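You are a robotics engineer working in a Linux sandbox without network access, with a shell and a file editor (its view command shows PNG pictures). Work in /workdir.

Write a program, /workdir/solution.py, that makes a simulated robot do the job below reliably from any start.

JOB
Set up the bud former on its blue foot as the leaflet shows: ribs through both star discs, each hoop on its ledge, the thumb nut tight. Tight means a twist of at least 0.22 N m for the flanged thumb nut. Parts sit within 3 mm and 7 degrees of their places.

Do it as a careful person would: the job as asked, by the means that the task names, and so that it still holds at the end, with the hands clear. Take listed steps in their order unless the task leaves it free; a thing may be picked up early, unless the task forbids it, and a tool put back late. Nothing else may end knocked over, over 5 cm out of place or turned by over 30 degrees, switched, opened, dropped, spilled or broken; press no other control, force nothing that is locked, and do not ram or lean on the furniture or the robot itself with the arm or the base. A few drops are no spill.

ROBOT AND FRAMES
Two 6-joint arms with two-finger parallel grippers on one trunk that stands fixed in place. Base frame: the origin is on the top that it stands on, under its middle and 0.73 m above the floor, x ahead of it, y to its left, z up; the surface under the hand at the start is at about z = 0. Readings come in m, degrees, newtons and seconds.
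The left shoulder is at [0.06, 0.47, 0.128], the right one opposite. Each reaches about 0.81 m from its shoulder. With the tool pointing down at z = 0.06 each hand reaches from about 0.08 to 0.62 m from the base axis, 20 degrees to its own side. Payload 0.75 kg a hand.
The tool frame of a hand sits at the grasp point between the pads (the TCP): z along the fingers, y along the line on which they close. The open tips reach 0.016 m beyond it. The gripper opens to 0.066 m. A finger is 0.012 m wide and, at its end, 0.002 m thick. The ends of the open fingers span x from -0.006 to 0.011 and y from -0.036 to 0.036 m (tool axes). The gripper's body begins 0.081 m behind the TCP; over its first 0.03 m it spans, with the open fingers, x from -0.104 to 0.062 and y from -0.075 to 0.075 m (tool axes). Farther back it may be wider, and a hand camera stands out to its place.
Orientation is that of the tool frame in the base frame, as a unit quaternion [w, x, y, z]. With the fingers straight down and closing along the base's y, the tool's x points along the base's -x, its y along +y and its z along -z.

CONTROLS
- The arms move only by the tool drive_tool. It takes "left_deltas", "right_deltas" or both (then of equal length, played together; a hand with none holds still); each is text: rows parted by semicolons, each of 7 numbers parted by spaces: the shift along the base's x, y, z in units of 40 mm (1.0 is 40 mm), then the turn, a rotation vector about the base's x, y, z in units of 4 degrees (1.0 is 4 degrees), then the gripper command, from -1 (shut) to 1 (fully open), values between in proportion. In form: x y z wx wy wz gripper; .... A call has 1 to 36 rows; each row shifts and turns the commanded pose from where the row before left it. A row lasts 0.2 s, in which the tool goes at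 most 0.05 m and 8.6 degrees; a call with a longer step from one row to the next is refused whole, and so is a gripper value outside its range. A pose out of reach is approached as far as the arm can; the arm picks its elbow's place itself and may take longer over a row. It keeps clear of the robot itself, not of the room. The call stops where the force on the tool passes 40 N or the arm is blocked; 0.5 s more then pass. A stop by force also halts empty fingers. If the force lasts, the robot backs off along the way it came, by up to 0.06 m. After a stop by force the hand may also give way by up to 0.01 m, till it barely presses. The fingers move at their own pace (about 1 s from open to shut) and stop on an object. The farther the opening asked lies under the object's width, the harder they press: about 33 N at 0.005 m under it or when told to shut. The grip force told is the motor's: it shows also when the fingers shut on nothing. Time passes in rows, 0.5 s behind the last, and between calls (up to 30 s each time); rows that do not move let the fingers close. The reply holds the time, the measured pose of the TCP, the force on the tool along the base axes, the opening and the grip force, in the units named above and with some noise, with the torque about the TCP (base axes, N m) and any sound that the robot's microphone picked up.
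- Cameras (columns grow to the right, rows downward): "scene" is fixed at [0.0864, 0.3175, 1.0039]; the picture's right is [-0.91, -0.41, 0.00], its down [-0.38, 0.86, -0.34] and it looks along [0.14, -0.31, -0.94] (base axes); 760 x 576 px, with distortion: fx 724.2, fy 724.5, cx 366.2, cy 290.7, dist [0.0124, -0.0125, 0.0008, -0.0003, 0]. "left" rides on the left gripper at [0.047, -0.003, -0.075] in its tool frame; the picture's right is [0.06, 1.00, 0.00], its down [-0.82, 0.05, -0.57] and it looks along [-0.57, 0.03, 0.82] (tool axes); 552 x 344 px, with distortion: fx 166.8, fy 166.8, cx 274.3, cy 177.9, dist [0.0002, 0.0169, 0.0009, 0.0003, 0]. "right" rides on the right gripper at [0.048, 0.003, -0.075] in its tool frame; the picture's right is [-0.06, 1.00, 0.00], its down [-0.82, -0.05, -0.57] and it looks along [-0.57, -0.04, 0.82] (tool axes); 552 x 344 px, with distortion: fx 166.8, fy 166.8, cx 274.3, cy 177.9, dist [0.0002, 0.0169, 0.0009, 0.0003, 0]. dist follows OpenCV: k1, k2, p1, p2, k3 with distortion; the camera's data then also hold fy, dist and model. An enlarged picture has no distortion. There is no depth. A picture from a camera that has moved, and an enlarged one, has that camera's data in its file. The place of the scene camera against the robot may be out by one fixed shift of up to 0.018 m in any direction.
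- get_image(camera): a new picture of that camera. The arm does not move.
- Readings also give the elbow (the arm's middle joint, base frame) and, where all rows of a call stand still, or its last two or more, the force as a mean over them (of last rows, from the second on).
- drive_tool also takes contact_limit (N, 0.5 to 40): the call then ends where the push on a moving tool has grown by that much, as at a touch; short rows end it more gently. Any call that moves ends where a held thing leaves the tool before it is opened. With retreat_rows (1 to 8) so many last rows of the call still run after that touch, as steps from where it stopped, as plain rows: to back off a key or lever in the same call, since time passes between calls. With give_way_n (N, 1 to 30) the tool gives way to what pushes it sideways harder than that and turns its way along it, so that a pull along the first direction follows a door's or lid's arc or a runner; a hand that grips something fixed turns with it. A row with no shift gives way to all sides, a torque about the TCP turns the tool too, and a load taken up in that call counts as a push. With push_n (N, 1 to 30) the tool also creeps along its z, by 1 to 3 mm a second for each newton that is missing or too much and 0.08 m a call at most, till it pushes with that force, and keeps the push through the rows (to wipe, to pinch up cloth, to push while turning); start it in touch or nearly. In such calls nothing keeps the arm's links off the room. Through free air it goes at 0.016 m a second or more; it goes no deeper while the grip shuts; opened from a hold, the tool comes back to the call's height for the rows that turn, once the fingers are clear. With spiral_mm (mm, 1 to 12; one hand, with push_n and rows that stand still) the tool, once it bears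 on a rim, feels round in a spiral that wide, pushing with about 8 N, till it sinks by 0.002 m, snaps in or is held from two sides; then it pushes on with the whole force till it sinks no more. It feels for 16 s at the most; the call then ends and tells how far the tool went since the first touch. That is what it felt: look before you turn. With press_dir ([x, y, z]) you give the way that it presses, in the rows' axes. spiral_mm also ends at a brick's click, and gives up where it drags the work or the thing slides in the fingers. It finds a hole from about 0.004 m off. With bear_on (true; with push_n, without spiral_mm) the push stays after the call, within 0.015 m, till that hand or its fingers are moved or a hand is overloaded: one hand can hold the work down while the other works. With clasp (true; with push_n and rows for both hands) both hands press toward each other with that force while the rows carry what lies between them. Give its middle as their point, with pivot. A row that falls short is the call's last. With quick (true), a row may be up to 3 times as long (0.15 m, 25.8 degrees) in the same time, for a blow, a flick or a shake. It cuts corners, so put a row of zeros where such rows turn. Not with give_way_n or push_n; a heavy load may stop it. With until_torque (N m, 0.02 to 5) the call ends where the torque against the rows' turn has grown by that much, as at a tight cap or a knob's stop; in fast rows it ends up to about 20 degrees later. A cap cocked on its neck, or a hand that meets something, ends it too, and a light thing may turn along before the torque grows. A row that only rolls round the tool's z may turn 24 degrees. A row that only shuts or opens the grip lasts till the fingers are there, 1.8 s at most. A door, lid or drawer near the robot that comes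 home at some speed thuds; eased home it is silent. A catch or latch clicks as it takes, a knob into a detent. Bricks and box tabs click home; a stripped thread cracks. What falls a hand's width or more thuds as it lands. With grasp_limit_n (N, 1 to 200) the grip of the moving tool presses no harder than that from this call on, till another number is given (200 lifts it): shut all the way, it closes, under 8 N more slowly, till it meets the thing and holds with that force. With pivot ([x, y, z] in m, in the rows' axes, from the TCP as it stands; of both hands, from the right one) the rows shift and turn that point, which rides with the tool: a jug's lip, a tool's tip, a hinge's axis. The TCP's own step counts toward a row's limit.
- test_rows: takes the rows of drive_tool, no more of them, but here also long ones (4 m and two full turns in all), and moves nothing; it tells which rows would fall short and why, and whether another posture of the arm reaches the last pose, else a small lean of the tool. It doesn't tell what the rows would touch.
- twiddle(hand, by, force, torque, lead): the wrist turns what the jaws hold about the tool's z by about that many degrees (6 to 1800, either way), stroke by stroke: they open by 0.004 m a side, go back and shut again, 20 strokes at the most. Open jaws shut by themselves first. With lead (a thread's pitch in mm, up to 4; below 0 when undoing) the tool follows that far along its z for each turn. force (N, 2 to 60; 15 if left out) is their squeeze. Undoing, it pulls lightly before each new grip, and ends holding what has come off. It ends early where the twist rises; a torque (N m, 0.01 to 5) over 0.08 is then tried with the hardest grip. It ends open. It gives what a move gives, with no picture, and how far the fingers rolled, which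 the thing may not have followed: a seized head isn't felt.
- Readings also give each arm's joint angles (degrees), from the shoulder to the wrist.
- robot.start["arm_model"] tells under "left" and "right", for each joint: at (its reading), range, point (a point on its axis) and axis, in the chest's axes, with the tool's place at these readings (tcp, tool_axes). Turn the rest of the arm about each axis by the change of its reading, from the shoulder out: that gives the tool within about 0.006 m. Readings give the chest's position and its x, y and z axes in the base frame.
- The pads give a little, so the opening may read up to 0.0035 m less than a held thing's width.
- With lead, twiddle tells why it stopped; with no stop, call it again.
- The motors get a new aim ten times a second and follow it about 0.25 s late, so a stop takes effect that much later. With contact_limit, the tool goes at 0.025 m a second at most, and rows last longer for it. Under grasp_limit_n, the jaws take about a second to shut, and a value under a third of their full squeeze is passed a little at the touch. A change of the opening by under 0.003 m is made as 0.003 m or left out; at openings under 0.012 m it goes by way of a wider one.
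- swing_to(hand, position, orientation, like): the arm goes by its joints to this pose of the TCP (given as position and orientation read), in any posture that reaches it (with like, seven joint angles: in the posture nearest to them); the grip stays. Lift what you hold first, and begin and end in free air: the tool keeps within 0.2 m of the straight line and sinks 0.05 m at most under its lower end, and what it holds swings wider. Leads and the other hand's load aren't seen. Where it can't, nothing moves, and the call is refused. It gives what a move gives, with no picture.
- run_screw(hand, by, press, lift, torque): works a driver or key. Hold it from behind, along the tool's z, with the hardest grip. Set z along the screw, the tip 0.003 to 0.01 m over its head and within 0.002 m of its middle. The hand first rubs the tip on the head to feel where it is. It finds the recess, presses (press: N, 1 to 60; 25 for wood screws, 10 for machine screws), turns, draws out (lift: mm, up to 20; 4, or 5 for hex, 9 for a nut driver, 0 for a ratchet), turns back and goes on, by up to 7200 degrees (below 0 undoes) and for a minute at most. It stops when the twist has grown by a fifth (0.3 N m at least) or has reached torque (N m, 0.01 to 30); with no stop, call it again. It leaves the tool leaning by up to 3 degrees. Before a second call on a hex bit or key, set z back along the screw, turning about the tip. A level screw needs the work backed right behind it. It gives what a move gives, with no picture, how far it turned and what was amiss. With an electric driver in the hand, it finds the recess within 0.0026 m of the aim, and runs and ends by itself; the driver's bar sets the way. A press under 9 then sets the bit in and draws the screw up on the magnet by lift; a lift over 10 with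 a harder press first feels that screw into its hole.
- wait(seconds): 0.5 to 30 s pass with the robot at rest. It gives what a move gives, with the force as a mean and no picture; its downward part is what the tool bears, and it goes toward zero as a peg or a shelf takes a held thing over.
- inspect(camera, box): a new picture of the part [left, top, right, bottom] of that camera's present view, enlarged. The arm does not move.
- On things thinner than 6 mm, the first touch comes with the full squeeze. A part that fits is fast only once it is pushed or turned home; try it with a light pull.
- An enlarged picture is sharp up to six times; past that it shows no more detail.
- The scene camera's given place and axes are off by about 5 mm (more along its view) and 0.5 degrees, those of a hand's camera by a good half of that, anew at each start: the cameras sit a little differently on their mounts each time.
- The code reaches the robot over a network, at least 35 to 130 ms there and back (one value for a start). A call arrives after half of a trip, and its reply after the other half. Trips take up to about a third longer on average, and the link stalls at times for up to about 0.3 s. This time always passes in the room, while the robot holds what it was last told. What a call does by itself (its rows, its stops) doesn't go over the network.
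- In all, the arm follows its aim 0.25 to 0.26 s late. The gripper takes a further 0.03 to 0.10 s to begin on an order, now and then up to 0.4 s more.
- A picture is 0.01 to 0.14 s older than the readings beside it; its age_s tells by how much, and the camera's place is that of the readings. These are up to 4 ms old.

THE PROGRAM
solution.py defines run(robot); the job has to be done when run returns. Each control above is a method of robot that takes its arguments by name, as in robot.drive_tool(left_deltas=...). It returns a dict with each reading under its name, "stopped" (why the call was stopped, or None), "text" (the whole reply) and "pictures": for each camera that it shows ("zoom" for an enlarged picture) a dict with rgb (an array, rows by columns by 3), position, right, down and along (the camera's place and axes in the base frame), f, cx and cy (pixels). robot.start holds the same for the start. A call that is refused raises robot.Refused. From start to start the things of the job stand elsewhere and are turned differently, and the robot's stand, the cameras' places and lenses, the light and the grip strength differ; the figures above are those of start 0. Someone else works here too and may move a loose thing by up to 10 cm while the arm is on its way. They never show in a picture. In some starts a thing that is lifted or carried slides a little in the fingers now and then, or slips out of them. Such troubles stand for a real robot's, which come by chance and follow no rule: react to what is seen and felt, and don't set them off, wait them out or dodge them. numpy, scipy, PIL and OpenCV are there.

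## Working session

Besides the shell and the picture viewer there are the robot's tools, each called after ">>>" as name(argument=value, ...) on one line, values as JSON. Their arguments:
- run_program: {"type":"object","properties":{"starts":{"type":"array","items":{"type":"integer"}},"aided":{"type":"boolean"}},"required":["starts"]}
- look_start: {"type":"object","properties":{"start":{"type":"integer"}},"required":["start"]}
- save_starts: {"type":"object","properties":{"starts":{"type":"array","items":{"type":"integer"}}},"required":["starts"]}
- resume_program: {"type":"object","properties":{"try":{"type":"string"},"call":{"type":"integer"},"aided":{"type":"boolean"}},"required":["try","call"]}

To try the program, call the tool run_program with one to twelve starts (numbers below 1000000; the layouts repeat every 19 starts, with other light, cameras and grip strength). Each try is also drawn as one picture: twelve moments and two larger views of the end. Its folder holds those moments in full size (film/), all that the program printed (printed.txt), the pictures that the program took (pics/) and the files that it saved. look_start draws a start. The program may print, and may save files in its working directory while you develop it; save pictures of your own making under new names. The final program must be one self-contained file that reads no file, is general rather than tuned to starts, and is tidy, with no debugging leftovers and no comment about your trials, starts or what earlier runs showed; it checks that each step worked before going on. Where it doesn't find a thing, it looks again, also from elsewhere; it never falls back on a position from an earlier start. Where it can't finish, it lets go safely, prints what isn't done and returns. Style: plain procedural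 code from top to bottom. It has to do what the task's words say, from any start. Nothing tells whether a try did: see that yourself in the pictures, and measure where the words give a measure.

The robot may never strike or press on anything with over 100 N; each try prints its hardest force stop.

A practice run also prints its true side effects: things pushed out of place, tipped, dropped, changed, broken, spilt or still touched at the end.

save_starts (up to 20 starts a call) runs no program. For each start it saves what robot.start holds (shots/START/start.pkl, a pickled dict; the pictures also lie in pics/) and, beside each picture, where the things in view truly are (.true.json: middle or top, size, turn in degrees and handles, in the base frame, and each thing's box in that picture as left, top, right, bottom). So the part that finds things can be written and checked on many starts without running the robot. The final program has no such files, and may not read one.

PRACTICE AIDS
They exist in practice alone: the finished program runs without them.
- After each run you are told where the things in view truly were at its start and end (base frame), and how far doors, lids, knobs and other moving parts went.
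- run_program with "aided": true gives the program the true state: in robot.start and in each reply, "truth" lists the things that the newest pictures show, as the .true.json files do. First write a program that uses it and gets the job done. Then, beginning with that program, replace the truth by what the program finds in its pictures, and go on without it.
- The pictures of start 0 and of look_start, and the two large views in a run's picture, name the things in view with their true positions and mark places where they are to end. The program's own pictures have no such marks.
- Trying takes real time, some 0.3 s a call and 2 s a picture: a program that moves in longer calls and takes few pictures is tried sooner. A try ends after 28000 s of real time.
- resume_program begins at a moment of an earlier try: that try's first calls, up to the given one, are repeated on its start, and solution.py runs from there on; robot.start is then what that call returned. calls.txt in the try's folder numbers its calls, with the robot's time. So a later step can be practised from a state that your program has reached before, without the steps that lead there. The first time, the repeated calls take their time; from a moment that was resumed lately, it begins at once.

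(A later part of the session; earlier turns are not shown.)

```bash
cd /workdir && cat src/g_find.py src/h_plan.py
```

```text
# ---------------------------------------------------------------- finding the parts

MAP_PIXEL = 1.25


def find_leaflet(view):
    poses = [pose((540, y, 0), (0, 0, a)) for y in (-100, 0, 100) for a in range(-12, 13, 2)]
    T, share, _ = match(view, [(LEAFLET, SAME)], poses, 70, (50, 60, 3, 0.5, 0.5, 6))
    log("leaflet", T[:3, 3], share)
    return pose((T[0, 3] - 10, T[1, 3], 0), (0, 0, azimuth(T[:3, 0]))) if share > 0.4 else None


def top_view(views, middle, half, level, rise, dark):
    """The views laid flat on a level with their edges averaged, and where a part's middle, rise higher, may be."""
    lens = dict(position=(middle + (level + 5000) * Z) / 1000, right=X, down=-Y, along=-Z, f=5000 / MAP_PIXEL, cx=half, cy=half)
    u, v = np.meshgrid(*2 * [MAP_PIXEL * np.arange(-half, half + 1)])
    grid = middle + np.dstack([u, -v, np.full(u.shape, level)])
    total, count = np.zeros((9, *u.shape), np.float32), np.full(u.shape, 0.3, np.float32)
    for view in views:
        free = np.full(view["rgb"].shape[:2], 255, np.uint8)
        for (body, T), part in product(view["fingers"][:2], (slice(0, 16), slice(16, 32))):
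            cv2.fillConvexPoly(free, cv2.convexHull(project(view, apply(T, body["corners"][part])).astype(np.int32)), 0)
        uv = project(view, grid)
        free = cv2.erode(sample(free, uv), np.ones((15, 15), np.uint8))
        x, y, w, h = cv2.boundingRect(free)
        if w and h:
            crop = np.s_[..., y:y + h, x:x + w]
            flat = make_view(dict(lens, rgb=sample(cv2.GaussianBlur(view["rgb"], (0, 0), 0.8), uv[y:y + h, x:x + w])))
            red, seen = flat["rgb"][..., 0], free[crop] > 0
            total[crop] += np.array([*edge_maps(flat, 1.2), red < 0.8 * np.median(red[seen])]) * seen
            count[crop] += seen
    top = make_view(dict(lens, rgb=np.dstack(3 * [200 + 30 * (total[8] / count) ** 2])))
    top["maps", 1.2] = total[:8] / count + (2 * edge_maps(top, 2) if dark else 0)
    return top, ~taken(grid + rise * Z) * (cv2.blur(total[8] / count, (11, 11)) if dark else 1)


def taken(points):
    """Which of the points lie within something known, behind the robot or behind the leaflet."""
    solid = [(KINDS[t["kind"]]["hull"], t["T"]) for t in things.values() if t["T"] is not None and "hoop" not in t["kind"]]
    out = (points[..., 0] < 0) | (apply(inv(fixtures["leaflet"][1]), points)[..., 0] > 0)
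    for body, T in [*solid, *fixtures.values()]:
        near = norm(points - apply(T, body["middle"])) < body["radius"]
        for planes in body["planes"]:
            out[near] |= (apply(inv(T), points[near]) @ planes[:, :3].T + planes[:, 3]).max(1) < 0
    return out


def candidates(kind, views, middle, reach):
    """Free places where the outline of a part at rest suits the views best."""
    body, reach, found = KINDS[kind]["body"], int(reach / MAP_PIXEL), []
    for level, rests in KINDS[kind]["rests"].items():
        top, weight = top_view(views, middle, reach + 64, level, apply(rests[0], body["middle"])[2] - level, "sleeve" in kind)
        poses, best = [pose(middle) @ R for R in rests], []
        for T in slide(top, [(body, SAME)], poses, reach, blur=1.2, keep=60, most=120, weight=weight[64:-64, 64:-64]):
            if all(norm(apply(T, body["middle"]) - apply(B, body["middle"])) > 8 for B in best):
                best.append(T)
        found += best[:4]
    return found


def weigh(views, parts, T, spread):
    """Fit the parts to all views. They differ a little in their errors, so each one judges the result on its own."""
    T = fit(views, parts, T, spread, bodies(), (6, 4, 3, 2))[0]
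    counts = [len(seen_edges(v, [(b, T @ P) for b, P in parts], [*bodies(), *v["fingers"]])[0]) for v in views]
    shares = [n * match(v, parts, [T], 9, (2, 2, 1, 0.2, 0.2, 0.2), bodies(), 1)[1] for v, n in zip(views, counts) if n]
    return T, sum(shares) / (sum(counts) + 10)


def identify(names, views, middle, reach):
    """Give each of these parts the free place that the views bear out best, if any does."""
    fits = [(name, *weigh(views, [(body_of(name), SAME)], T, (4, 4, 1, 1, 1, 6)))
            for name in names for T in candidates(things[name]["kind"], views, middle, reach)]
    for name, T, share in sorted(fits, key=lambda f: -f[2]):
        log("cand", name, T[:3, 3], share)
        if things[name]["T"] is None and share > 0.62 and not taken(apply(T, [body_of(name)["middle"]]))[0]:
            things[name]["T"] = T


def identify_rack(views, middle, reach):
    """The rack looks much the same turned round or a place farther on; the ribs in it tell."""
    rib = body_of(RIBS[0])
    parts = [(body_of("rack"), SAME)] + [(rib, pose((0, k * RACK_PITCH, 0))) for k in range(8)]
    poses = [T @ inv(RACK_MIDDLE) @ spin(a) @ RACK_MIDDLE for T in candidates("rack", views, middle, reach) for a in (0, 180)]
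    fits = [fit(views, parts, T, (4, 4, 1, 0.3, 0.3, 2), bodies(), (6, 4, 3, 2)) for T in poses]
    T = max(fits, key=lambda f: f[1], default=[SAME])[0]
    shares = [weigh(views, [(rib, SAME)], T @ pose((0, k * RACK_PITCH, 0)), (1, 1, 1, 0.3, 0.3, 0.3))[1] for k in range(-2, 10)]
    means = np.convolve(shares, np.full(8, 1 / 8), "valid")
    log("rack", np.array(shares))
    for name, (_, place) in zip(["rack", *RIBS], parts if means.max() > 0.55 else ()):
        things[name]["T"] = T @ pose((0, (means.argmax() - 2) * RACK_PITCH, 0)) @ place


def refine_leaflet(views):
    parts, rough = [(LEAFLET, SAME)], fixtures["leaflet"][1]
    fits = [fit(views, parts, rough @ pose((x, y, 0)), (5, 10, 1, 0.5, 0.5, 2)) for x in range(-18, 37, 6) for y in (-12, 0, 12)]
    T, share = weigh(views, parts, max(fits, key=lambda f: f[1])[0], (5, 10, 1, 0.5, 0.5, 2))
    log("leaflet", rough[:3, 3], T[:3, 3], share)
    if share > 0.6:
        fixtures["leaflet"] = LEAFLET, T


def add_stand(name, first, second, pieces):
    """A stand that reaches from under one part to under another."""
    if things[first]["T"] is not None and things[second]["T"] is not None:
        a, b = things[first]["T"][:3, 3], things[second]["T"][:3, 3]
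        fixtures[name] = shape(pieces(norm(b - a)), 1), pose(a * (1, 1, 0), (0, 0, azimuth(b - a)))


def peg_board(length):
    return [block(-42, length + 42, -32, 32, 0, 12)] + [rod(5, 12, 32, 12) + k * length / 3 * X for k in (1, 2)]


def hoop_rails(length):
    return [block(-78, length + 68, y0, y1, 0, top) for y0, y1, top in ((-30, 30, 12), (-26, -17, 27.5), (17, 26, 27.5))]


def identify_all(views):
    middle, reach = np.array([290.0, 100.0, 0.0]), 420
    if things["rack"]["T"] is None:
        refine_leaflet(views)
        identify_rack(views, middle, reach)
    for group in (("wide disc", "narrow disc", *HOOPS), ("short sleeve", "long sleeve", "nut")):
        identify([name for name in group if things[name]["T"] is None], views, middle, reach)
        add_stand("board", "wide disc", "narrow disc", peg_board)
        add_stand("rails", "large hoop", "middle hoop", hoop_rails)


def survey_views(hand, places):
    views = []
    for place in places:
        try:
            travel(hand, vantage(hand, place, 380, 0, 10))
        except Trouble:
            continue
        views.append(picture(hand, [place], 150))
        keep("survey", views[-1])
    return views


def survey_places(hand, shift=0):
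    """A round over the hand's half of the table."""
    rows = (-20, -200) if hand == "right" else (150, 350)
    return [np.array([x + shift, y + shift, 0.0]) for y, order in zip(rows, (1, -1)) for x in (130, 300, 450)[::order]]


def survey():
    """Calibrate both hands on the foot, and find all the parts."""
    things["foot"]["T"], views = pose((320, 0, 0)), []
    for hand in arms:
        park(hand)
    for hand in ("right", "left"):
        views += [(hand, view) for view in calibrate_hand(hand)[:0] + survey_views(hand, survey_places(hand))]
        park(hand)
    for hand, view in views:
        view["T"] = eye_pose(arms[hand], view["q"], arms[hand]["cal"])
    del fixtures["unseen"]
    identify_all([view for _, view in views])


def start_up(robot):
    start = robot.start
    state.update(robot=robot, readings=dict(start), sightings=[], lenses={c: make_view(p) for c, p in start["pictures"].items()})
    for hand in ("left", "right"):
        arm = arms[hand] = make_arm(start["arm_model"][hand], start["chest position"])
        arm.update(aim=read_pose(hand), mount=inv(read_pose(hand)) @ state["lenses"][hand]["T"])
        fixtures[hand + " base"] = shape([rod(110, 0, 25), rod(70, 25, 170)], 6), pose(arm["shoulder"] * (1, 1, 0))
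    for name in [*KINDS, *RIBS]:
        if name != "rib":
            things[name] = dict(kind="rib" if name.startswith("rib") else name, T=None, seat=None)
    fixtures["pole"] = shape([rod(50, 0, 70), rod(30, 70, 600)], 5), SAME
    fixtures["other work"] = shape([block(170, 700, -800, -330, 0, 110)], 8), SAME
    fixtures["other leaflet"] = LEAFLET, pose((470, -560, 0))
    fixtures["unseen"] = shape([block(40, 540, -330, 440, 0, 165)], 8), SAME
    leaflet = find_leaflet(state["lenses"]["scene"])
    fixtures["leaflet"] = LEAFLET, pose((470, 0, 0)) if leaflet is None else leaflet


# ---------------------------------------------------------------- choosing a hand and a grasp

def jaws_for(width):
    return min(width + (10 if width < 10 else 14), FULL_OPENING)


def seats(name):
    """The poses that a part may take in the former, in the foot's frame."""
    kind = things[name]["kind"]
    if kind == "rib":
        used = [azimuth(t["seat"][:3, 0]) for t in things.values() if t["kind"] == "rib" and t["seat"] is not None]
        turns = [spin(a) for a in range(0, 360, 45) if all(abs(wrap(a - b)) > 20 for b in used)]
    elif "hoop" in kind:
        turns = [spin(a + 22.5) for a in range(0, 360, 45)]
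    else:
        turns = [S for S in KINDS[kind]["turns"] if S[2, 2] > 0]
    return [pose((0, 0, SEAT_HEIGHTS[kind])) @ S for S in turns]


def way_in(kind, seat, drop):
    """Poses of a part on its way to its seat, or to where it is let go to slide down the rest of the rod."""
    if kind == "rib":
        return [seat @ pose(shift) for shift in ((36, 0, 18), (0, 0, 18), (0, 0, 0))]
    return [pose((0, 0, z)) @ seat for z in np.linspace(ROD_TOP + 14 - seat[2, 3], drop, 5)]


def pick_lane(P, width):
    """Poses of the tool with the jaws' opening, in to a grasp and up with the part."""
    return [(P @ pose((0, 0, -back)), jaws_for(width)) for back in (0, 50, 25, 12)] + [(pose((0, 0, z)) @ P, width) for z in (0, 30)]


def place_lane(way, G, width):
    """Poses of the tool with the jaws' opening, along a part's way and back from it."""
    return [(way[-1] @ G @ pose((0, 0, -back)), jaws_for(width)) for back in (0, 45, 20)] + [(T @ G, width) for T in way]


def lane_strain(hand, lane):
    arm, total, first = arms[hand], 0, None
    for T, _ in lane:
        q = joints_to(arm, T)
        first = q if first is None else first
        total = max(total, strain(arm, q) if np.abs(q - first).max() < 60 else np.inf)
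        if total == np.inf:
            break
    return total


def lane_crowding(hand, lane, cloud):
    least = 40
    for T, opening in lane:
        least = min(least, clearance(solids(arms[hand], joints_to(arms[hand], T), opening), cloud))
        if least < 1:
            return np.inf
    return 4 * np.exp(-least / 3)


def best_lane(hand, options, clouds):
    """The cheapest of the (cost, lane, name, result) options, with the arm's strain and the lack of room counted in."""
    best = np.inf, None
    for cost, lane, name, result in sorted(((c + lane_strain(hand, lane), lane, *rest) for c, lane, *rest in options), key=lambda o: o[0]):
        if cost >= best[0]:
            break
        best = min(best, (cost + lane_crowding(hand, lane, clouds[name]), result), key=lambda b: b[0])
    return best


def best_pick(hand, names, G, width, clouds):
    turns = KINDS[things[names[0]]["kind"]]["turns"]
    return best_lane(hand, [(0, pick_lane(things[n]["T"] @ S @ G, width), n, (n, S)) for n in names for S in turns], clouds)


def best_place(hand, name, G, width, clouds, goals):
    kind, F = things[name]["kind"], things["foot"]["T"]
    drops = (0, 8, 16, 24, 32, 44) if "sleeve" in kind or "disc" in kind else (0,)
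    return best_lane(hand, [((drop / 16) ** 2, place_lane(way_in(kind, F @ seat, drop), G, width), name, (seat, drop))
                            for seat in goals for drop in drops], clouds)


def make_plan(names, goals):
    """Which hand takes which of these like parts, and how, to bring it to one of the goals; None if neither can."""
    best = dict(cost=np.inf)
    for hand in arms:
        clouds = {name: obstacles(hand, [name], False) for name in names}
        for cost, width, G in sorted(KINDS[things[names[0]]["kind"]]["grasps"], key=lambda g: g[0]):
            if cost < best["cost"]:
                placing, place = best_place(hand, names[0], G, width, clouds, goals)
                picking, pick = best_pick(hand, names, G, width, clouds) if cost + placing < best["cost"] else (np.inf, None)
                if cost + placing + picking < best["cost"]:
                    best = dict(cost=cost + placing + picking, hand=hand, name=pick[0], turn=pick[1], grasp=G, width=width,
                                seat=place[0], drop=place[1], parts=(cost, picking, placing))
    return best if best["cost"] < np.inf else None
```

```bash
cd /workdir && cat src/i_act.py src/z_debug.py exp.py build.sh lg.sh sv.py dev.py dry.py
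```

```text
# ---------------------------------------------------------------- taking and setting parts

def outline_points(name, T):
    return apply(T, KINDS[things[name]["kind"]]["hull"]["corners"])


def sight(hand, name, T, doubt, spread):
    """Look for a part within doubt millimetres of the pose T. Returns its pose and how well the picture shows it."""
    view = picture(hand, outline_points(name, T), doubt + 6)
    reach = doubt * view["f"][0] / max(apply(inv(view["T"]), apply(T, body_of(name)["middle"]))[2], 40)
    T, share, _ = match(view, [(body_of(name), SAME)], [T], min(reach, 90), spread, bodies([name]))
    keep("sight", view, name=name, T=T, share=share)
    return T, share


def part_pose(hand):
    return tool_pose(hand) @ arms[hand]["hold"]


def check_hold(hand, doubt=6):
    """Measure how the part sits in the fingers."""
    arm = arms[hand]
    axes = np.kron(np.eye(2), tool_pose(hand)[:3, :3])
    T, share = sight(hand, arm["load"], part_pose(hand), doubt, axes @ np.diag(np.square([3, 1, 3, 1.5, 4, 1.5])) @ axes.T)
    log("hold", share, gap(arm["hold"], inv(tool_pose(hand)) @ T), opening_now(hand))
    if share > 0.4:
        arm["hold"] = inv(tool_pose(hand)) @ T
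    return share


def pick(plan):
    hand, name, G = plan["hand"], plan["name"], plan["grasp"]
    arm, thing = arms[hand], things[name]
    thing["T"] = thing["T"] @ plan["turn"]
    park(other(hand))
    set_jaws(hand, jaws_for(plan["width"]))
    travel(hand, joints_to(arm, thing["T"] @ G @ pose((0, 0, -50))))
    for back, doubt, within in ((18, 10, 3), (0, 3, (1.3, 1.8, 1.8))):
        T, share = sight(hand, name, thing["T"], doubt, (doubt, doubt, doubt / 2, 0.7, 0.7, 2))
        log("see", name, share, gap(thing["T"], T))
        if share < 0.45:
            raise Trouble(f"the {name} is not where it was")
        thing["T"] = T
        land(hand, T @ G @ pose((0, 0, -back)), within, (T @ G)[:3, 2], (0, 0, 10))
    set_jaws(hand, 0)
    log("shut", opening_now(hand), state["readings"][hand + "_finger_force"], gap(tool_pose(hand), thing["T"] @ G))
    if not plan["width"] - 4.5 < opening_now(hand) < plan["width"] + 3 or opening_now(hand) < 1:
        raise Trouble(f"the fingers missed the {name}")
    hold = inv(tool_pose(hand)) @ thing["T"]
    hold[1, 3] = inv(G)[1, 3]
    arm.update(load=name, hold=hold)
    glide(hand, pose((0, 0, 32)) @ tool_pose(hand), 4, False)
    check_hold(hand)


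def carry(hand, T, pace=4, free=True):
    """Bring the held part straight to the pose T."""
    glide(hand, T @ inv(arms[hand]["hold"]), pace, free)


def sway_about(hand, T, sway):
    """Circle the held part twice about the pose T, by shifts and turns in its own axes."""
    arm, t = arms[hand], np.linspace(0, 4 * np.pi, 21)
    swing = np.stack([np.cos(t), np.sin(t), 0 * t, np.sin(t / 2), 0 * t, np.sin(t / 2)], 1) * sway
    swing *= np.clip(4 - np.abs(2 * t / np.pi - 4), 0, 1)[:, None]
    follow(hand, [joints_now(hand)] + [joints_to(arm, T @ pose(s[:3], s[3:]) @ inv(arm["hold"])) for s in swing], False)


def feed(hand, goal, way, sway, stride=8, short=2.0):
    """Push the held part along the way to the goal. Where it catches, sway it ever wider under a light push."""
    size, last, caught = 0.4, np.inf, np.inf
    for _ in range(40):
        left = (goal[:3, 3] - part_pose(hand)[:3, 3]) @ way
        log("feed", left, gap(part_pose(hand), goal), np.array(state["readings"][hand + "_contact_force"]))
        if left < short:
            return
        if last - left > 1.5:
            carry(hand, pose(way * min(stride - left, 3)) @ goal, 3, False)
        elif size < 4.5 or caught - left > 4:
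            size, caught = 1.2 if caught - left > 4 else size + 0.8, left
            log("sway", size)
            sway_about(hand, pose(way * (8 - left)) @ goal, size * sway)
        else:
            break
        last = left
    raise Trouble(f"the {arms[hand]['load']} does not go in")


def assembly():
    """The foot and the parts on it, in the foot's frame."""
    return [(body_of("foot"), SAME)] + [(body_of(n), t["seat"]) for n, t in things.items() if t["seat"] is not None]


def sight_foot(hand, F, points, doubt=2):
    """Where this hand's camera sees the foot and the parts on it from here."""
    view = picture(hand, apply(F, points), 10)
    loose = bodies(["foot"] + [n for n, t in things.items() if t["seat"] is not None])
    T, share, _ = match(view, assembly(), [F], 25, (doubt, doubt, doubt, 0.4, 0.4, 0.5), loose)
    log("foot", share, gap(F, T))
    keep("foot", view, name="foot", T=T, share=share)
    return T if share > 0.4 else F


def release(hand, width):
    arm = arms[hand]
    drive(hand, [joints_now(hand)])
    things[arm["load"]]["T"], arm["load"] = part_pose(hand), None
    set_jaws(hand, jaws_for(width))
    glide(hand, tool_pose(hand) @ pose((0, 0, -45)), 4, False)


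def thread_on(plan):
    """Put the held sleeve or disc over the rod's tip and on down the square."""
    hand, seat, F = plan["hand"], plan["seat"], things["foot"]["T"]
    arm = arms[hand]

    def at(z):
        return F @ pose((0, 0, z - seat[2, 3])) @ seat

    travel(hand, joints_to(arm, at(ROD_TOP + 14) @ inv(arm["hold"])))
    check_hold(hand)
    F = sight_foot(hand, F, rod(20, 90, ROD_TOP))
    land(hand, at(ROD_TOP + 4) @ inv(arm["hold"]), 1.5, -Z, arm["hold"][:3, 3])
    sway = np.array([1, 1, 0, 0, 0, 1.2 if "disc" in plan["name"] else 0])
    feed(hand, at(SQUARE_TOP - 10), -Z, sway)
    lowest = seat[2, 3] + max(plan["drop"], 12)
    for z in np.linspace(SQUARE_TOP - 10, lowest, int((SQUARE_TOP - lowest) / 20) + 1)[1:]:
        carry(hand, at(z), 3, False)
        log("down", gap(part_pose(hand), at(z)))
        if part_pose(hand)[2, 3] - z > 11:
            break
    check_hold(hand)
    release(hand, plan["width"])
    return F


def slot_in(plan):
    """Slide the held rib sideways into both discs' slots, and then down into its socket."""
    hand, seat, F = plan["hand"], plan["seat"], things["foot"]["T"]
    arm = arms[hand]
    travel(hand, joints_to(arm, F @ seat @ pose((36, 0, 18)) @ inv(arm["hold"])))
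    check_hold(hand)
    F = sight_foot(hand, F, rod(50, 14, 120))
    ready = F @ seat @ pose((26, 0, 18))
    land(hand, ready @ inv(arm["hold"]), (2.5, 1, 2.5), -ready[:3, 0], apply(arm["hold"], (20, 0, 25)))
    feed(hand, F @ seat @ pose((0, 0, 18)), -(F @ seat)[:3, 0], np.array([0, 1, 0, 1, 0, 0]))
    feed(hand, F @ seat @ pose((0, 0, 0.5)), -Z, np.array([1, 1, 0, 0, 0, 0]))
    release(hand, plan["width"])
    return F


def lower_on(plan):
    """Lower the held hoop over the ribs onto its ledge."""
    hand, seat, F = plan["hand"], plan["seat"], things["foot"]["T"]
    arm = arms[hand]
    travel(hand, joints_to(arm, F @ pose((0, 0, ROD_TOP + 14 - seat[2, 3])) @ seat @ inv(arm["hold"])))
    check_hold(hand)
    F = sight_foot(hand, F, rod(50, 70, ROD_TOP))
    land(hand, F @ pose((0, 0, 26)) @ seat @ inv(arm["hold"]), 1.5, -Z, arm["hold"][:3, 3])
    feed(hand, F @ pose((0, 0, 0.5)) @ seat, -Z, np.array([1, 1, 0, 0, 0, 0]))
    release(hand, plan["width"])
    return F


def install(names, goals):
    plan = make_plan(names, goals)
    if plan is None:
        raise Trouble(f"no hand can set the {names[0]}")
    name, hand = plan["name"], plan["hand"]
    log("PLAN", name, hand, plan["cost"], plan["width"], "lean", 180 - tilt_of(plan["grasp"]), "drop", plan["drop"], azimuth(plan["seat"][:3, 0]))
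    pick(plan)
    F = (slot_in if name in RIBS else lower_on if name in HOOPS else thread_on)(plan)
    T, share = sight(hand, name, F @ plan["seat"], 4, (2, 2, 3, 2, 2, 3))
    log("SET", name, share, gap(F @ plan["seat"], T))
    things[name].update(seat=plan["seat"], T=things["foot"]["T"] @ plan["seat"])


def hardest_socket(name):
    """Of the free sockets, the one that points farthest away from the arms; it needs the most room."""
    F = things["foot"]["T"]
    return max(seats(name), key=lambda S: min(norm(apply(F @ S, (70, 0, 0)) - arm["shoulder"]) for arm in arms.values()))


import pickle, time, traceback
np.set_printoptions(precision=2, suppress=True, linewidth=200)
LOG = open("log.txt", "w")
KEPT = [0]
T0 = time.time()


def log(*a):
    print("%6.1f %4d" % (state["readings"]["clock"], time.time() - T0), *[round(float(x), 2) if isinstance(x, (float, np.floating)) else x for x in a], file=LOG, flush=True)


def keep(tag, view, **k):
    KEPT[0] += 1
    log("pic", KEPT[0], tag, *[v for n, v in k.items() if isinstance(v, float)], k.get("name", ""))
    d = {n: v for n, v in view.items() if isinstance(n, str) and n not in ("slopes", "fingers", "rgb")}
    d["png"] = cv2.imencode(".png", view["rgb"])[1]
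    d.update(tag=tag, info=k, things={n: dict(t) for n, t in things.items()}, fixtures={n: f[1] for n, f in fixtures.items()},
             arms={h: dict(a) for h, a in arms.items()}, readings={n: v for n, v in state["readings"].items() if n not in ("pictures", "text", "truth")})
    with open("views.pkl", "ab") as f:
        pickle.dump(d, f)


class Counting:
    def __init__(self, robot, calls=0):
        self._r, self.calls = robot, calls

    def __getattr__(self, name):
        f = getattr(self._r, name)
        if name in ("start", "Refused"):
            return f

        def call(**k):
            self.calls += 1
            return f(**k)
        return call


def checkpoint(tag):
    import zlib
    log("CHECKPOINT", tag, state["robot"].calls)
    lenses = {c: {k: (np.zeros_like(v) if k == "rgb" else v) for k, v in l.items() if isinstance(k, str) and k != "slopes"} for c, l in state["lenses"].items()}
    st = {k: v for k, v in state.items() if k not in ("robot", "lenses", "readings")}
    st.update(lenses=lenses, readings={n: v for n, v in state["readings"].items() if n not in ("pictures", "text", "truth")})
    open("state_%d.pkl" % state["robot"].calls, "wb").write(zlib.compress(pickle.dumps(dict(state=st, arms=arms, things=things, fixtures=fixtures, calls=state["robot"].calls))))


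def begin(robot):
    """True if resumed from a checkpoint"""
    if "RESUME" in globals():
        import base64, zlib
        d = pickle.loads(zlib.decompress(base64.b64decode(RESUME)))
        state.update(d["state"], robot=Counting(robot, d["calls"])); arms.update(d["arms"]); things.update(d["things"]); fixtures.update(d["fixtures"])
        return True
    start_up(Counting(robot))
    return False


_play, _follow = play, follow


def play(hand, steps, **options):
    arm = arms[hand]
    arm.setdefault("true", read_pose(hand))
    for s in steps:
        arm["true"] = nudged(arm["true"], s)
    try:
        _play(hand, steps, **options)
    except Trouble:
        arm["true"] = read_pose(hand)
        raise


def follow(hand, path, free=True):
    arm, before = arms[hand], joints_now(hand)
    _follow(hand, path, free)
    with open("moves.pkl", "ab") as f:
        pickle.dump(dict(hand=hand, path=np.array(path), before=before, after=joints_now(hand), true=joints_for(arm, arm["true"]), free=free, load=arm["load"],
                         clock=state["readings"]["clock"], force=state["readings"][hand + "_contact_force"], torque=state["readings"][hand + "_torque"]), f)


def run(robot):
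    try:
        if not begin(robot):
            survey()
            log([n for n, t in things.items() if t["T"] is None])
        for name in ["short sleeve", "wide disc", "long sleeve", "narrow disc"]:
            if things[name]["seat"] is None:
                checkpoint(name)
                install([name], seats(name))
        while names := [r for r in RIBS if things[r]["seat"] is None]:
            checkpoint("rib")
            install(names, [hardest_socket(names[0])])
        for name in HOOPS:
            if things[name]["seat"] is None:
                checkpoint(name)
                install([name], seats(name))
        checkpoint("nut")
    except Exception:
        log(traceback.format_exc()); print(traceback.format_exc()[-150:])
        for hand in arms:
            keep("end", picture(hand, [tool_pose(hand)[:3, 3]], 80))
        keep("end", picture("scene", [things["foot"]["T"][:3, 3] + 80 * Z], 120))
#!/bin/bash
# build.sh [exp.py] [state file]
cd /workdir; cat src/[a-y]_*.py src/z_debug.py ${1:-exp.py} > solution.py
if [ -n "$2" ]; then echo "RESUME = '$(base64 -w0 $2)'" >> solution.py; fi
python3 -m py_compile solution.py
#!/bin/bash
# lg.sh run start [from [to]] : compact log
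grep -v -E " pic |^  |Traceback|CHECKPOINT| cal | cand " runs/$(printf %03d $1)_start$2/log.txt | awk -v a=${3:-0} -v b=${4:-99999} '$1>=a && $1<=b {$1=int($1); $2=""; print}' | sed -E 's/(\.[0-9])[0-9]([] ])/\1\2/g; s/(\.[0-9])[0-9]([] ])/\1\2/g; s/\[ /[/g; s/ \]/]/g; s/ +/ /g' | cut -c1-170
from dev import *
# sv.py run start cols scale idx...   (overlay of known things; idx with 'n' suffix: none)
n,s,cols,sc=int(sys.argv[1]),sys.argv[2],int(sys.argv[3]),float(sys.argv[4]); V=views(n,s); ims=[]
for a in sys.argv[5:]:
    d=V[int(a.rstrip('n'))]; v=restore(d)
    if 'name' in d['info'] and 'T' in d['info']:
        nm=d['info']['name']; bs=[(body_of(nm),d['info']['T'])]; oth=bodies([nm])
    else: bs=bodies(); oth=[]
    ims.append(overlay(v,[] if a.endswith('n') else bs,oth+v['fingers'],sc=sc*552/v['rgb'].shape[1],text=a+' '+d['tag']))
show(ims,cols)
import pickle,glob,sys,time,os,json
for f in sorted(glob.glob('/workdir/src/[a-y]_*.py')): exec(compile(open(f).read(),f,'exec'))
np.set_printoptions(precision=2,suppress=True,linewidth=200)
QUIET=[False]
def log(*a):
    if not QUIET[0]: print(*[round(float(x), 2) if isinstance(x, (float, np.floating)) else x for x in a])
def keep(*a,**k): pass
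def rundir(n,s='*'): return glob.glob('/workdir/runs/%03d_*start%s'%(n,s))[0]
def views(n,s='*'):
    out=[None]
    with open(rundir(n,s)+'/views.pkl','rb') as f:
        while True:
            try: out.append(pickle.load(f))
            except Exception: return out
def restore(d):
    """set globals as they were when the view was kept; return the view"""
    things.clear(); things.update({n:dict(t) for n,t in d['things'].items()}); arms.update({h:dict(a) for h,a in d['arms'].items()}); state['readings']=d['readings']
    for n,T in d['fixtures'].items():
        if n in fixtures: fixtures[n]=(fixtures[n][0],T)
        elif n=='leaflet': fixtures[n]=(LEAFLET,T)
    v=make_view(dict(rgb=cv2.imdecode(d['png'],1),right=X,down=Y,along=Z,position=(0,0,0),f=1,cx=0,cy=0))
    v.update({k:d[k] for k in ('T','f','centre','dist','q') if k in d})
    cam=min(arms,key=lambda h:norm(tool_pose(h)[:3,3]-v['T'][:3,3])) if 'q' in d else 'scene'; v['camera']=cam
    v['fingers']=[b for hand in arms for b in solids(arms[hand], joints_now(hand), opening_now(hand))[:2 if hand == cam else 4]]
    return v
def overlay(view,bs,others=(),sc=1.0,col=(0,255,0),im=None,text=''):
    if im is None: im=cv2.resize(view['rgb'],None,fx=sc,fy=sc,interpolation=cv2.INTER_CUBIC if sc>1 else cv2.INTER_AREA)
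    if len(bs):
        p,a=seen_edges(view,bs,others,1500)
        for u,v in (project(view,p)+0.5)*sc-0.5: cv2.circle(im,(int(u*16),int(v*16)),9,col,-1,cv2.LINE_AA,4)
    if text: cv2.putText(im,text,(4,14),0,0.5,(0,0,0),3,cv2.LINE_AA); cv2.putText(im,text,(4,14),0,0.5,(255,255,0),1,cv2.LINE_AA)
    return im
def show(ims,cols=2,name='a'):
    h=max(i.shape[0] for i in ims);w=max(i.shape[1] for i in ims)
    g=np.zeros((h*((len(ims)+cols-1)//cols),w*cols,3),np.uint8)
    for k,i in enumerate(ims): g[(k//cols)*h:(k//cols)*h+i.shape[0],(k%cols)*w:(k%cols)*w+i.shape[1]]=i
    cv2.imwrite(f'/workdir/v/{name}.png',g[...,::-1])
def back(view,uv,z):
    d=view['T'][:3,:3]@np.r_[(np.array(uv)-view['centre'])/view['f'],1]; e=view['T'][:3,3]
    return e+d*(z-e[2])/d[2]
class Mock:
    """kinematic stand-in: rows move the pose exactly"""
    def __init__(s,n):
        s.start=pickle.load(open(f'/workdir/shots/{n}/start.pkl','rb')); s.r={k:v for k,v in s.start.items() if k!='pictures'}; s.rows=0
    def drive_tool(s,**k):
        for h in('left','right'):
            for row in k.get(h+'_deltas','').split(';') if h+'_deltas' in k else ():
                v=np.array(row.split(),float); assert norm(v[:3])*40<=50 and norm(v[3:6])*4<=8.6,row
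                w,x,y,z=s.r[h+'_orientation']; q=(Rotation.from_rotvec(v[3:6]*4,degrees=True)*Rotation.from_quat([x,y,z,w])).as_quat()
                s.r[h+'_orientation']=[q[3],*q[:3]]; s.r[h+'_position']=np.array(s.r[h+'_position'])+v[:3]*0.04; s.r[h+'_grip_width']=(v[6]+1)*0.033; s.r['clock']+=0.2
        s.r['clock']+=0.6
        return dict(s.r)

NAMES={'short sleeve':'short sleeve','long sleeve':'long sleeve','wide star disc':'wide disc','narrow star disc':'narrow disc','large former hoop':'large hoop','middle former hoop':'middle hoop','small former hoop':'small hoop','flanged thumb nut':'nut'}
def truth(s):
    """true poses of layout s"""
    out={}; ribs={}
    for f in glob.glob(f'/workdir/shots/{s%19}/pics/*.true.json'):
        for t in json.load(open(f))['things']:
            c=np.array(t['centre'])*1000
            if t['name']=='plywood rib': ribs[round(c[0])]=(c,t['yaw']); continue
            n=NAMES[t['name']]; H=KINDS[n]['body']['middle'][2]
            out[n]=pose(c,(0,0,t['yaw']))@(pose(turn=(0,90,0)) if 'sleeve' in n and c[2]<13 else SAME)@pose((0,0,-H))
            if 'sleeve' in n and c[2]<13: out[n]=pose(c,(0,0,-8))@spin(90+0)@pose(turn=(0,90,0))@pose((0,0,-H)) 
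    c,yaw=ribs[min(ribs)]; out['rack']=R=pose(c,(0,0,yaw))@pose((-46,0,-70))
    for k in range(8): out[f'rib {k+1}']=R@pose((0,36*k,0))
    return out
# dry.py statefile : run solution.py's run() on a kinematic mock from a checkpoint, pictures faked
import sys,os,base64,pickle,zlib,numpy as np
st=os.path.abspath(sys.argv[1]); os.makedirs('/tmp/dry',exist_ok=True); src=open('/workdir/solution.py').read(); os.chdir('/tmp/dry')
for f in os.listdir('.'): os.remove(f)
g={}; exec(compile(src,'solution.py','exec'),g); g['RESUME']=base64.b64encode(open(st,'rb').read())
from scipy.spatial.transform import Rotation
class M:
    Refused=RuntimeError
    def __init__(s): s.r=dict(pickle.loads(zlib.decompress(open(st,'rb').read()))['state']['readings']); s.r['stopped']=None
    def drive_tool(s,**k):
        for h in('left','right'):
            for row in k[h+'_deltas'].split(';') if h+'_deltas' in k else ():
                v=np.array(row.split(),float); assert np.linalg.norm(v[:3])*40<=50 and np.linalg.norm(v[3:6])*4<=8.6,row
                s.r[h+'_grip_width']=max((v[6]+1)*0.033,g.get('WIDTH',0)/1000); s.r['clock']+=0.2
            if h+'_deltas' in k:
                T=g['arms'][h]['aim']; q=Rotation.from_matrix(T[:3,:3]).as_quat(); s.r[h+'_orientation']=[q[3],*q[:3]]; s.r[h+'_position']=T[:3,3]/1000
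        s.r['clock']+=0.6
        return dict(s.r)
    def twiddle(s,**k): return dict(s.r,text='it stopped as the twist rose')
    def wait(s,**k): return dict(s.r)
    def inspect(s,camera,box):
        T=g['read_pose'](camera)@g['arms'][camera]['mount'] if camera!='scene' else g['state']['lenses']['scene']['T']
        return dict(pictures=dict(zoom=dict(rgb=np.zeros((34,55,3),np.uint8),position=T[:3,3]/1000,right=T[:3,0],down=T[:3,1],along=T[:3,2],f=17,cx=27,cy=17)))
g['match']=lambda view,parts,poses,*a,**k:(poses[0],0.9,np.eye(6))
g['fit']=lambda view,parts,T,*a,**k:(T,0.9,np.eye(6))
jf=g['jaws_for']
def jaws_for(w): g['WIDTH']=w; return jf(w)
g['jaws_for']=jaws_for
g['run'](M())
print(os.popen("grep -E 'PLAN|Trouble|Error|line ' /tmp/dry/log.txt | cut -c1-150").read())
```

```bash
cd /workdir && ls runs/015_start0 && ./lg.sh 15 0 380 9999 | head -150
```

```text
calls.txt
film
film.png
log.txt
moves.pkl
pics
printed.txt
solution.py
state_124.pkl
state_158.pkl
state_191.pkl
state_221.pkl
state_254.pkl
state_56.pkl
state_90.pkl
views.pkl
380 shut 22.4 33.1 [0.1 -1.1 -0.7 -0.1 -0.0 -0.0]
383 hold 0.9 [-0.3 0.7 0.1 0.2 0.0 0.5] 22.4
391 hold 0.9 [-0.7 -0.8 0.1 -0.1 -0.0 -0.3] 22.4
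391 foot 0.5 [-0.4 0.7 0.2 -0.0 0.0 -0.1]
394 land [4.8 1.1 10.4] [1.1 0.3 -0.0]
398 land [0.1 2.8 2.5] [0.4 -0.0 0.1]
402 land [-0.1 -0.2 0.9] [0.2 0.0 -0.1]
402 feed 31.5 [0.1 0.5 -31.5 -0.2 -0.0 0.1] [-0.8 0.7 -5.]
404 feed 24.1 [-0.4 0.6 -24.1 0.1 -0.0 -0.0] [3.7 -7.1 0.3]
406 feed 13.8 [0.2 0.1 -13.8 0.0 0. 0.0] [2.5 -4.9 -1.1]
408 feed 5.9 [1.1 -0.7 -5.9 -0.3 -0.3 0.1] [-0.3 -0.2 -2.6]
410 feed -2.3 [0.6 -0.3 2.3 -0.0 -0.1 -0.1] [4.2 -5.9 0.2]
412 down [0.4 -0.4 -0.7 0.2 0.1 -0.0]
415 down [-0.1 -0.9 -4.8 0.5 0.3 -0.0]
417 down [0.0 0.2 -8.8 1.3 0.5 -0.2]
421 down [-0.3 0.4 -12.6 1.7 0.6 -0.5]
421 hold 0.9 [0.6 0.5 -0.2 0.0 0.7 0.4] 22.4
427 SET long sleeve 0.9 [0.2 0.8 1.6 -0.1 -0.1 0.6]
427 PLAN narrow disc left 0.6 58.0 lean 20.0 drop 0 180.0
440 see narrow disc 0.9 [-0.5 -1.1 -0. -0.0 0.0 -0.1]
445 land [-2.3 2.9 -4.3] [1.1 0.2 0.2]
448 land [-1.1 1.6 -0.8] [0.4 -0.0 0.3]
448 see narrow disc 0.9 [0.0 -0.1 0.1 -0.0 0.0 -0.0]
451 land [0.5 1.5 -0.1] [0.3 0.1 -0.0]
453 shut 56.3 33.0 [1.3 -0.0 -0.1 -0.1 -0.2 -0.0]
456 hold 0.9 [0.4 -1.0 -0.2 0.2 0.0 0.3] 56.3
464 hold 0.9 [-1.1 0.7 0.4 0.1 0.0 0.0] 56.3
464 foot 0.5 [-0.1 0.4 -0.1 -0.0 0.1 0.1]
467 land [-1.8 -0.2 4.1] [0.3 0.5 -0.1]
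470 land [0.8 0.5 2.5] [0.5 0.2 -0.1]
474 land [-0.0 -0.0 2.3] [0.1 0.1 -0.1]
478 land [1.1 -0.2 0.9] [0.1 0.2 -0.1]
478 feed 31.0 [0.4 -0.5 -31. -0.1 -0.2 0.1] [-2.3 4.4 -5.9]
480 feed 26.9 [-0.9 0.4 -26.9 0.1 0.2 0.0] [2.6 -5.4 1.7]
482 feed 18.9 [0.2 -0.8 -18.9 -0.1 -0.1 0.0] [-0.5 2.7 -5.3]
483 feed 9.1 [0.7 -1.1 -9.1 -0.1 -0.1 0.0] [2.2 -5.7 -2.2]
485 feed 2.6 [0.9 -1.3 -2.6 -0.0 -0.0 -0.0] [-3.6 3.7 -6.5]
487 feed -2.9 [1.0 -0.7 2.9 0.2 -0.0 0.1] [-1.1 3. -4.9]
489 down [1.1 -1.0 -5.3 0.7 0.1 0.0]
489 hold 0.9 [-0.0 -0.1 0.1 0.0 0.0 -0.0] 56.3
496 SET narrow disc 0.9 [-0.3 0.1 2.3 -0.1 -0.2 -0.0]
496 PLAN rib 6 left 4.5 6 lean 30.0 drop 0 0.0
504 see rib 6 0.8 [0.5 0.4 6.9 0.0 -0.2 0.1]
508 land [-1.6 -0.4 -5.7] [-0.5 0.2 0.1]
511 land [0.1 -0.9 -1.5] [-0.1 -0.0 -0.2]
511 see rib 6 0.7 [-0.1 0.8 -0.2 -0.0 0.0 -0.3]
514 land [-1.5 -1.3 -0.1] [-0.0 0.0 -0.2]
518 land [-0.7 -0.0 -1.1] [-0.0 0.1 0.1]
519 shut 4.8 33.1 [-0.2 -0.0 -1.6 0.2 -0.0 0.1]
522 hold 0.8 [0.4 0.1 -0.9 0.3 -0.2 0.5] 4.8
532 hold 0.9 [-0.6 -1.6 2.7 0.0 1.4 0.1] 4.8
532 foot 0.8 [-1. 0.1 1.3 0.2 0.1 0.0]
536 land [2.9 3.3 11.1] [1.7 -0.0 -0.0]
540 land [0.7 -0.3 2.1] [0.6 -0.1 0.0]
540 feed 26.5 [-26.5 -0.1 2.3 -0.6 0.1 -0.0] [1. -0.7 -2.4]
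541 feed 17.8 [-17.8 -1.2 4.8 -0.5 -0.2 -0.2] [8.3 -20.5 4.8]
543 feed 10.3 [-10.3 -0.7 2. -0.4 -0.0 0.1] [5.8 -14.9 2.9]
545 feed 4.0 [-4.0 -1.7 0.9 -0.2 0.0 0.1] [3.3 -7.3 0.]
547 feed -2.0 [2.0 -3.2 2.1 -0.5 -0.1 -0.2] [1.2 2.1 -5.2]
547 feed 15.3 [2. -3.1 -15.3 -0.5 -0.1 -0.2] [1.2 2.1 -5.2]
549 feed 7.6 [0.0 -2.1 -7.6 -0.3 -0.1 -0.1] [4.2 -9.4 0.7]
551 feed 0.4 [-1.6 -1.8 -0.4 -0.2 0.3 -0.3] [2.1 -2.7 -1.9]
556 SET rib 6 0.0 [-0.7 1.4 -1.4 0. 0. 0.]
556 PLAN rib 1 left 2.8 6 lean 10.0 drop 0 45.0
565 see rib 1 0.8 [-0.5 -0.9 -0.8 -0.4 0.1 0.1]
569 land [2.8 -1.3 -2.2] [0.7 0.7 0.2]
569 see rib 1 0.9 [0.1 -0.2 0.1 -0.1 -0.0 -0.1]
572 land [0.8 -1.6 -2.4] [-0.0 0.4 0.1]
575 land [1.8 -1.4 0.4] [0.1 0.1 -0.0]
579 land [0.3 0.1 -2.4] [-0.1 -0.0 0.2]
583 land [-1.0 -0.2 -1.] [-0.1 -0.0 0.0]
584 shut 4.8 33.1 [0.3 1.0 -0.9 0.1 0.1 -0.0]
587 hold 0.8 [0.2 -0.3 -0.4 0.1 0.0 0.0] 4.8
597 hold 0.8 [1.2 -2.4 -0.2 0.5 -0.1 -0.6] 4.8
597 foot 0.6 [-0.6 -0.3 0.8 -0.2 0.1 0.2]
600 land [-5.7 0.7 9.9] [1.9 0.1 0.2]
604 land [1.4 0.7 2.4] [0.4 0.2 -0.0]
604 feed 24.1 [-16.2 -17.9 2.2 -0.4 -0.2 0.0] [-2.3 2.1 -4.4]
606 feed 14.4 [-11.1 -9.3 -1.7 0.2 0.0 0.0] [5.7 -7.4 0.6]
607 feed 14.1 [-12.1 -7.9 -2.4 -0.2 0.6 -0.7] [8.8 -5.7 2.7]
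607 sway 1.2
613 feed 4.5 [-4.0 -2.3 -8.8 0.4 0.0 0.0] [-10.2 13.5 -5.3]
615 feed -0.8 [-0.5 1.5 -5.4 0.0 0.1 -0.0] [-4.1 6.1 -3.]
615 feed 22.9 [-0.5 1.5 -22.9 0.0 0.1 -0.0] [-4.1 6.1 -3.]
617 feed 15.6 [0.2 1.1 -15.6 0.0 -0.2 -0.0] [3.9 -5.6 -0.3]
618 feed 5.3 [-0.8 -0.0 -5.3 -0.0 0.1 0.1] [5.3 -8.5 -2.3]
620 feed 0.4 [-1.4 0.7 -0.4 0.2 0.1 -0.0] [12.1 -16.2 6.5]
626 SET rib 1 0.8 [1.1 0.7 -0.2 0.3 -0.3 -0.5]
626 PLAN rib 3 left 2.5 6 lean 20.0 drop 0 90.0
633 see rib 3 0.9 [0.0 -0.2 0.5 0.1 0.0 0.0]
637 land [-0.8 -0.1 -4.7] [-0. -0.3 -0.3]
641 land [-1.0 -0.8 -0.5] [0.2 -0.1 -0.2]
641 see rib 3 0.8 [0.1 -0.1 -0.1 -0.3 -0.0 0.0]
643 land [-1.3 -0.2 0.5] [0.0 -0.1 0.0]
647 land [-2.4 0.7 0.3] [0.3 0.1 0.1]
651 land [-0.1 0.9 0.1] [0.0 0. 0.0]
653 shut 4.8 33.0 [0.8 1.2 -0.7 0.2 0.0 0.0]
656 hold 0.9 [2.2 -0.2 0.5 0.1 1.4 -0.3] 4.8
670 hold 0.8 [-2.6 -0.3 -0.2 0.3 -0.7 0.5] 4.8
670 foot 0.7 [-0.3 0.2 0.9 0.1 -0.0 -0.0]
674 land [-2.2 4.5 -13.1] [-0.5 0.4 3.8]
678 land [0.9 0.1 -4.8] [0.2 0.3 1.8]
681 land [-0.0 -0.6 -1.4] [0.0 0.2 0.5]
681 feed 26.4 [0.7 -26.4 -1.3 -0.0 -0.2 -0.5] [0.7 -3.4 0.7]
683 feed 22.0 [-1.7 -22.0 1.4 -0.5 0.2 -0.5] [-1.7 5.1 -1.4]
685 feed 18.1 [-1.4 -18.2 0.3 -0.3 -0.1 -0.2] [-4.4 9.4 -2.6]
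687 feed 13.9 [-4.1 -13.9 0.6 -0.4 0.2 -0.7] [4.6 -3.9 5.2]
689 feed 9.6 [-3.3 -9.6 -1.1 -0.1 0.1 -0.3] [-5.6 10.1 -3.5]
691 feed 4.7 [-3.0 -4.7 -0.6 -0.2 0.1 -0.3] [2.9 -1.3 4.6]
692 feed 2.9 [-2.4 -2.9 -0.7 -0.4 -0.1 -0.4] [-8.7 16.9 -1.1]
694 feed 2.7 [-3.2 -2.7 -0.5 -0.5 0.2 0.0] [-0.5 4.6 5.7]
694 sway 1.2
699 feed 2.8 [-3.3 -2.8 -0.1 -0.9 0.2 0.3] [-2.8 10.9 5.4]
699 sway 2.0
705 feed 1.0 [-1.9 -1.0 0.6 -0.8 0.1 0.0] [-1.6 6.6 4.4]
705 feed 16.8 [-1.9 -1.0 -16.8 -0.8 0.1 0.0] [-1.6 6.6 4.4]
707 feed 18.0 [-2.6 0.8 -18.0 0.8 0.7 -0.1] [1.5 -0.7 7.6]
707 sway 1.2
712 feed 10.8 [-1.9 -2.7 -10.8 -0.3 0.1 -0.2] [-1.7 5.9 0.8]
714 feed 6.6 [-2.3 -3.4 -6.6 -0.0 0.4 0.1] [2.9 0.5 9.1]
716 feed 4.8 [-2.7 -3.5 -4.8 0.2 0.3 -0.4] [-6.6 13.8 5.8]
718 feed 4.8 [-2.9 -3.4 -4.8 0.2 0.6 0.2] [-1.9 8.3 7.7]
718 sway 1.2
723 feed 4.5 [-2.7 -3.2 -4.5 0.1 0.5 -0.1] [-2. 7.5 9.3]
723 sway 2.0
729 feed 4.3 [-3.1 -2.6 -4.3 0.3 0.5 0.0] [-0.5 6.2 10.]
729 sway 2.8
734 feed 4.1 [-3.2 -2.4 -4.1 0.2 0.6 -0.0] [-1.1 5.1 8.1]
734 sway 3.6
740 feed 4.2 [-3.3 -1.7 -4.2 0.5 0.7 -0.4] [-0.8 5.2 7.5]
740 sway 4.4
745 feed 3.7 [-3.0 -1.3 -3.7 0.3 0.3 -0.0] [2.3 0.1 12.]
745 sway 5.2
750 feed 3.3 [-3.2 -1.2 -3.3 0.2 0.2 -0.0] [1.6 -1.2 11.3]
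```

View /workdir/start0/pics/000_scene.png

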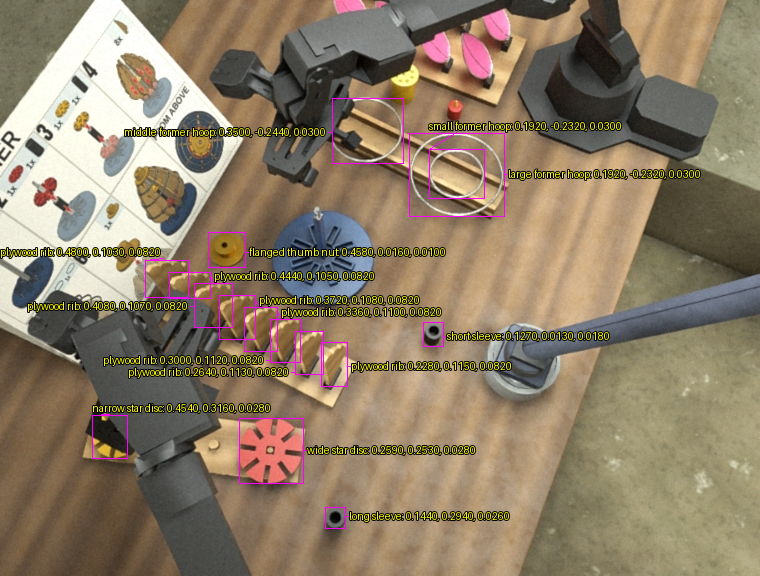

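```bash
cd /workdir && grep " pic " runs/015_start0/log.txt | awk '$1>480' | cut -c1-70
```

```text
 489.9  746 pic 53 sight 0.95 narrow disc
 496.6  756 pic 54 sight 0.93 narrow disc
 504.5  764 pic 55 sight 0.89 rib 6
 511.5  771 pic 56 sight 0.78 rib 6
 522.3  785 pic 57 sight 0.84 rib 6
 532.8  800 pic 58 sight 0.93 rib 6
 532.8  801 pic 59 foot 0.81 foot
 556.6  842 pic 60 sight 0.0 rib 6
 565.0  853 pic 61 sight 0.83 rib 1
 569.3  857 pic 62 sight 0.91 rib 1
 587.4  876 pic 63 sight 0.88 rib 1
 597.7  890 pic 64 sight 0.85 rib 1
 597.7  891 pic 65 foot 0.63 foot
 626.2  947 pic 66 sight 0.87 rib 1
 633.1  955 pic 67 sight 0.93 rib 3
 641.0  964 pic 68 sight 0.87 rib 3
 656.0  980 pic 69 sight 0.92 rib 3
 670.9 1004 pic 70 sight 0.88 rib 3
 670.9 1006 pic 71 foot 0.75 foot
 750.8 1204 pic 72 end 
 750.8 1205 pic 73 end 
 750.8 1206 pic 74 end 
```

View /workdir/runs/015_start0/film.png

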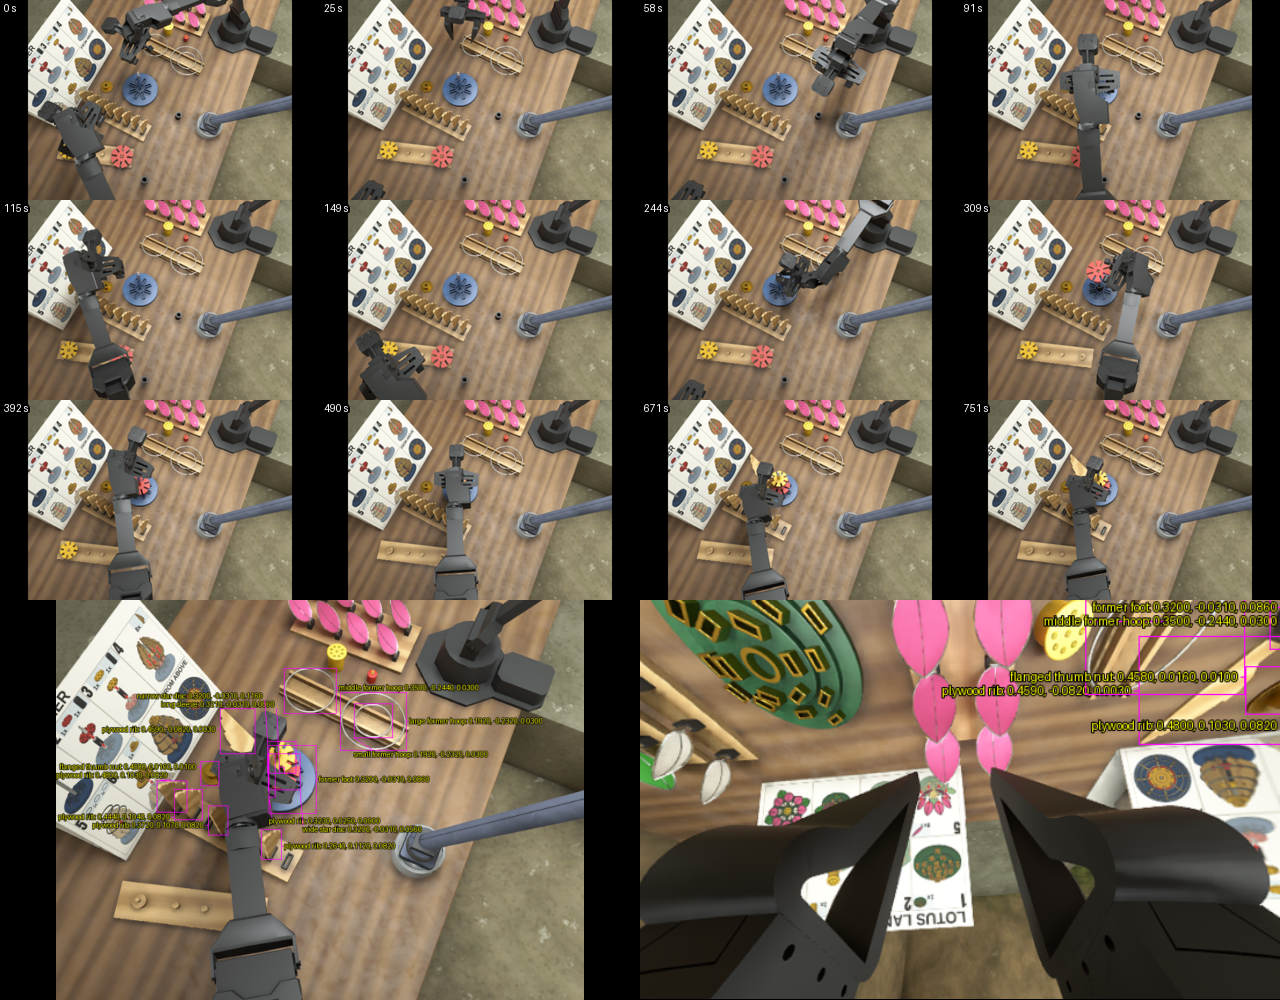

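```bash
cd /workdir && python3 sv.py 15 0 2 1.3 58 59 60 65n 66 71n
```

```text
(no output)
```

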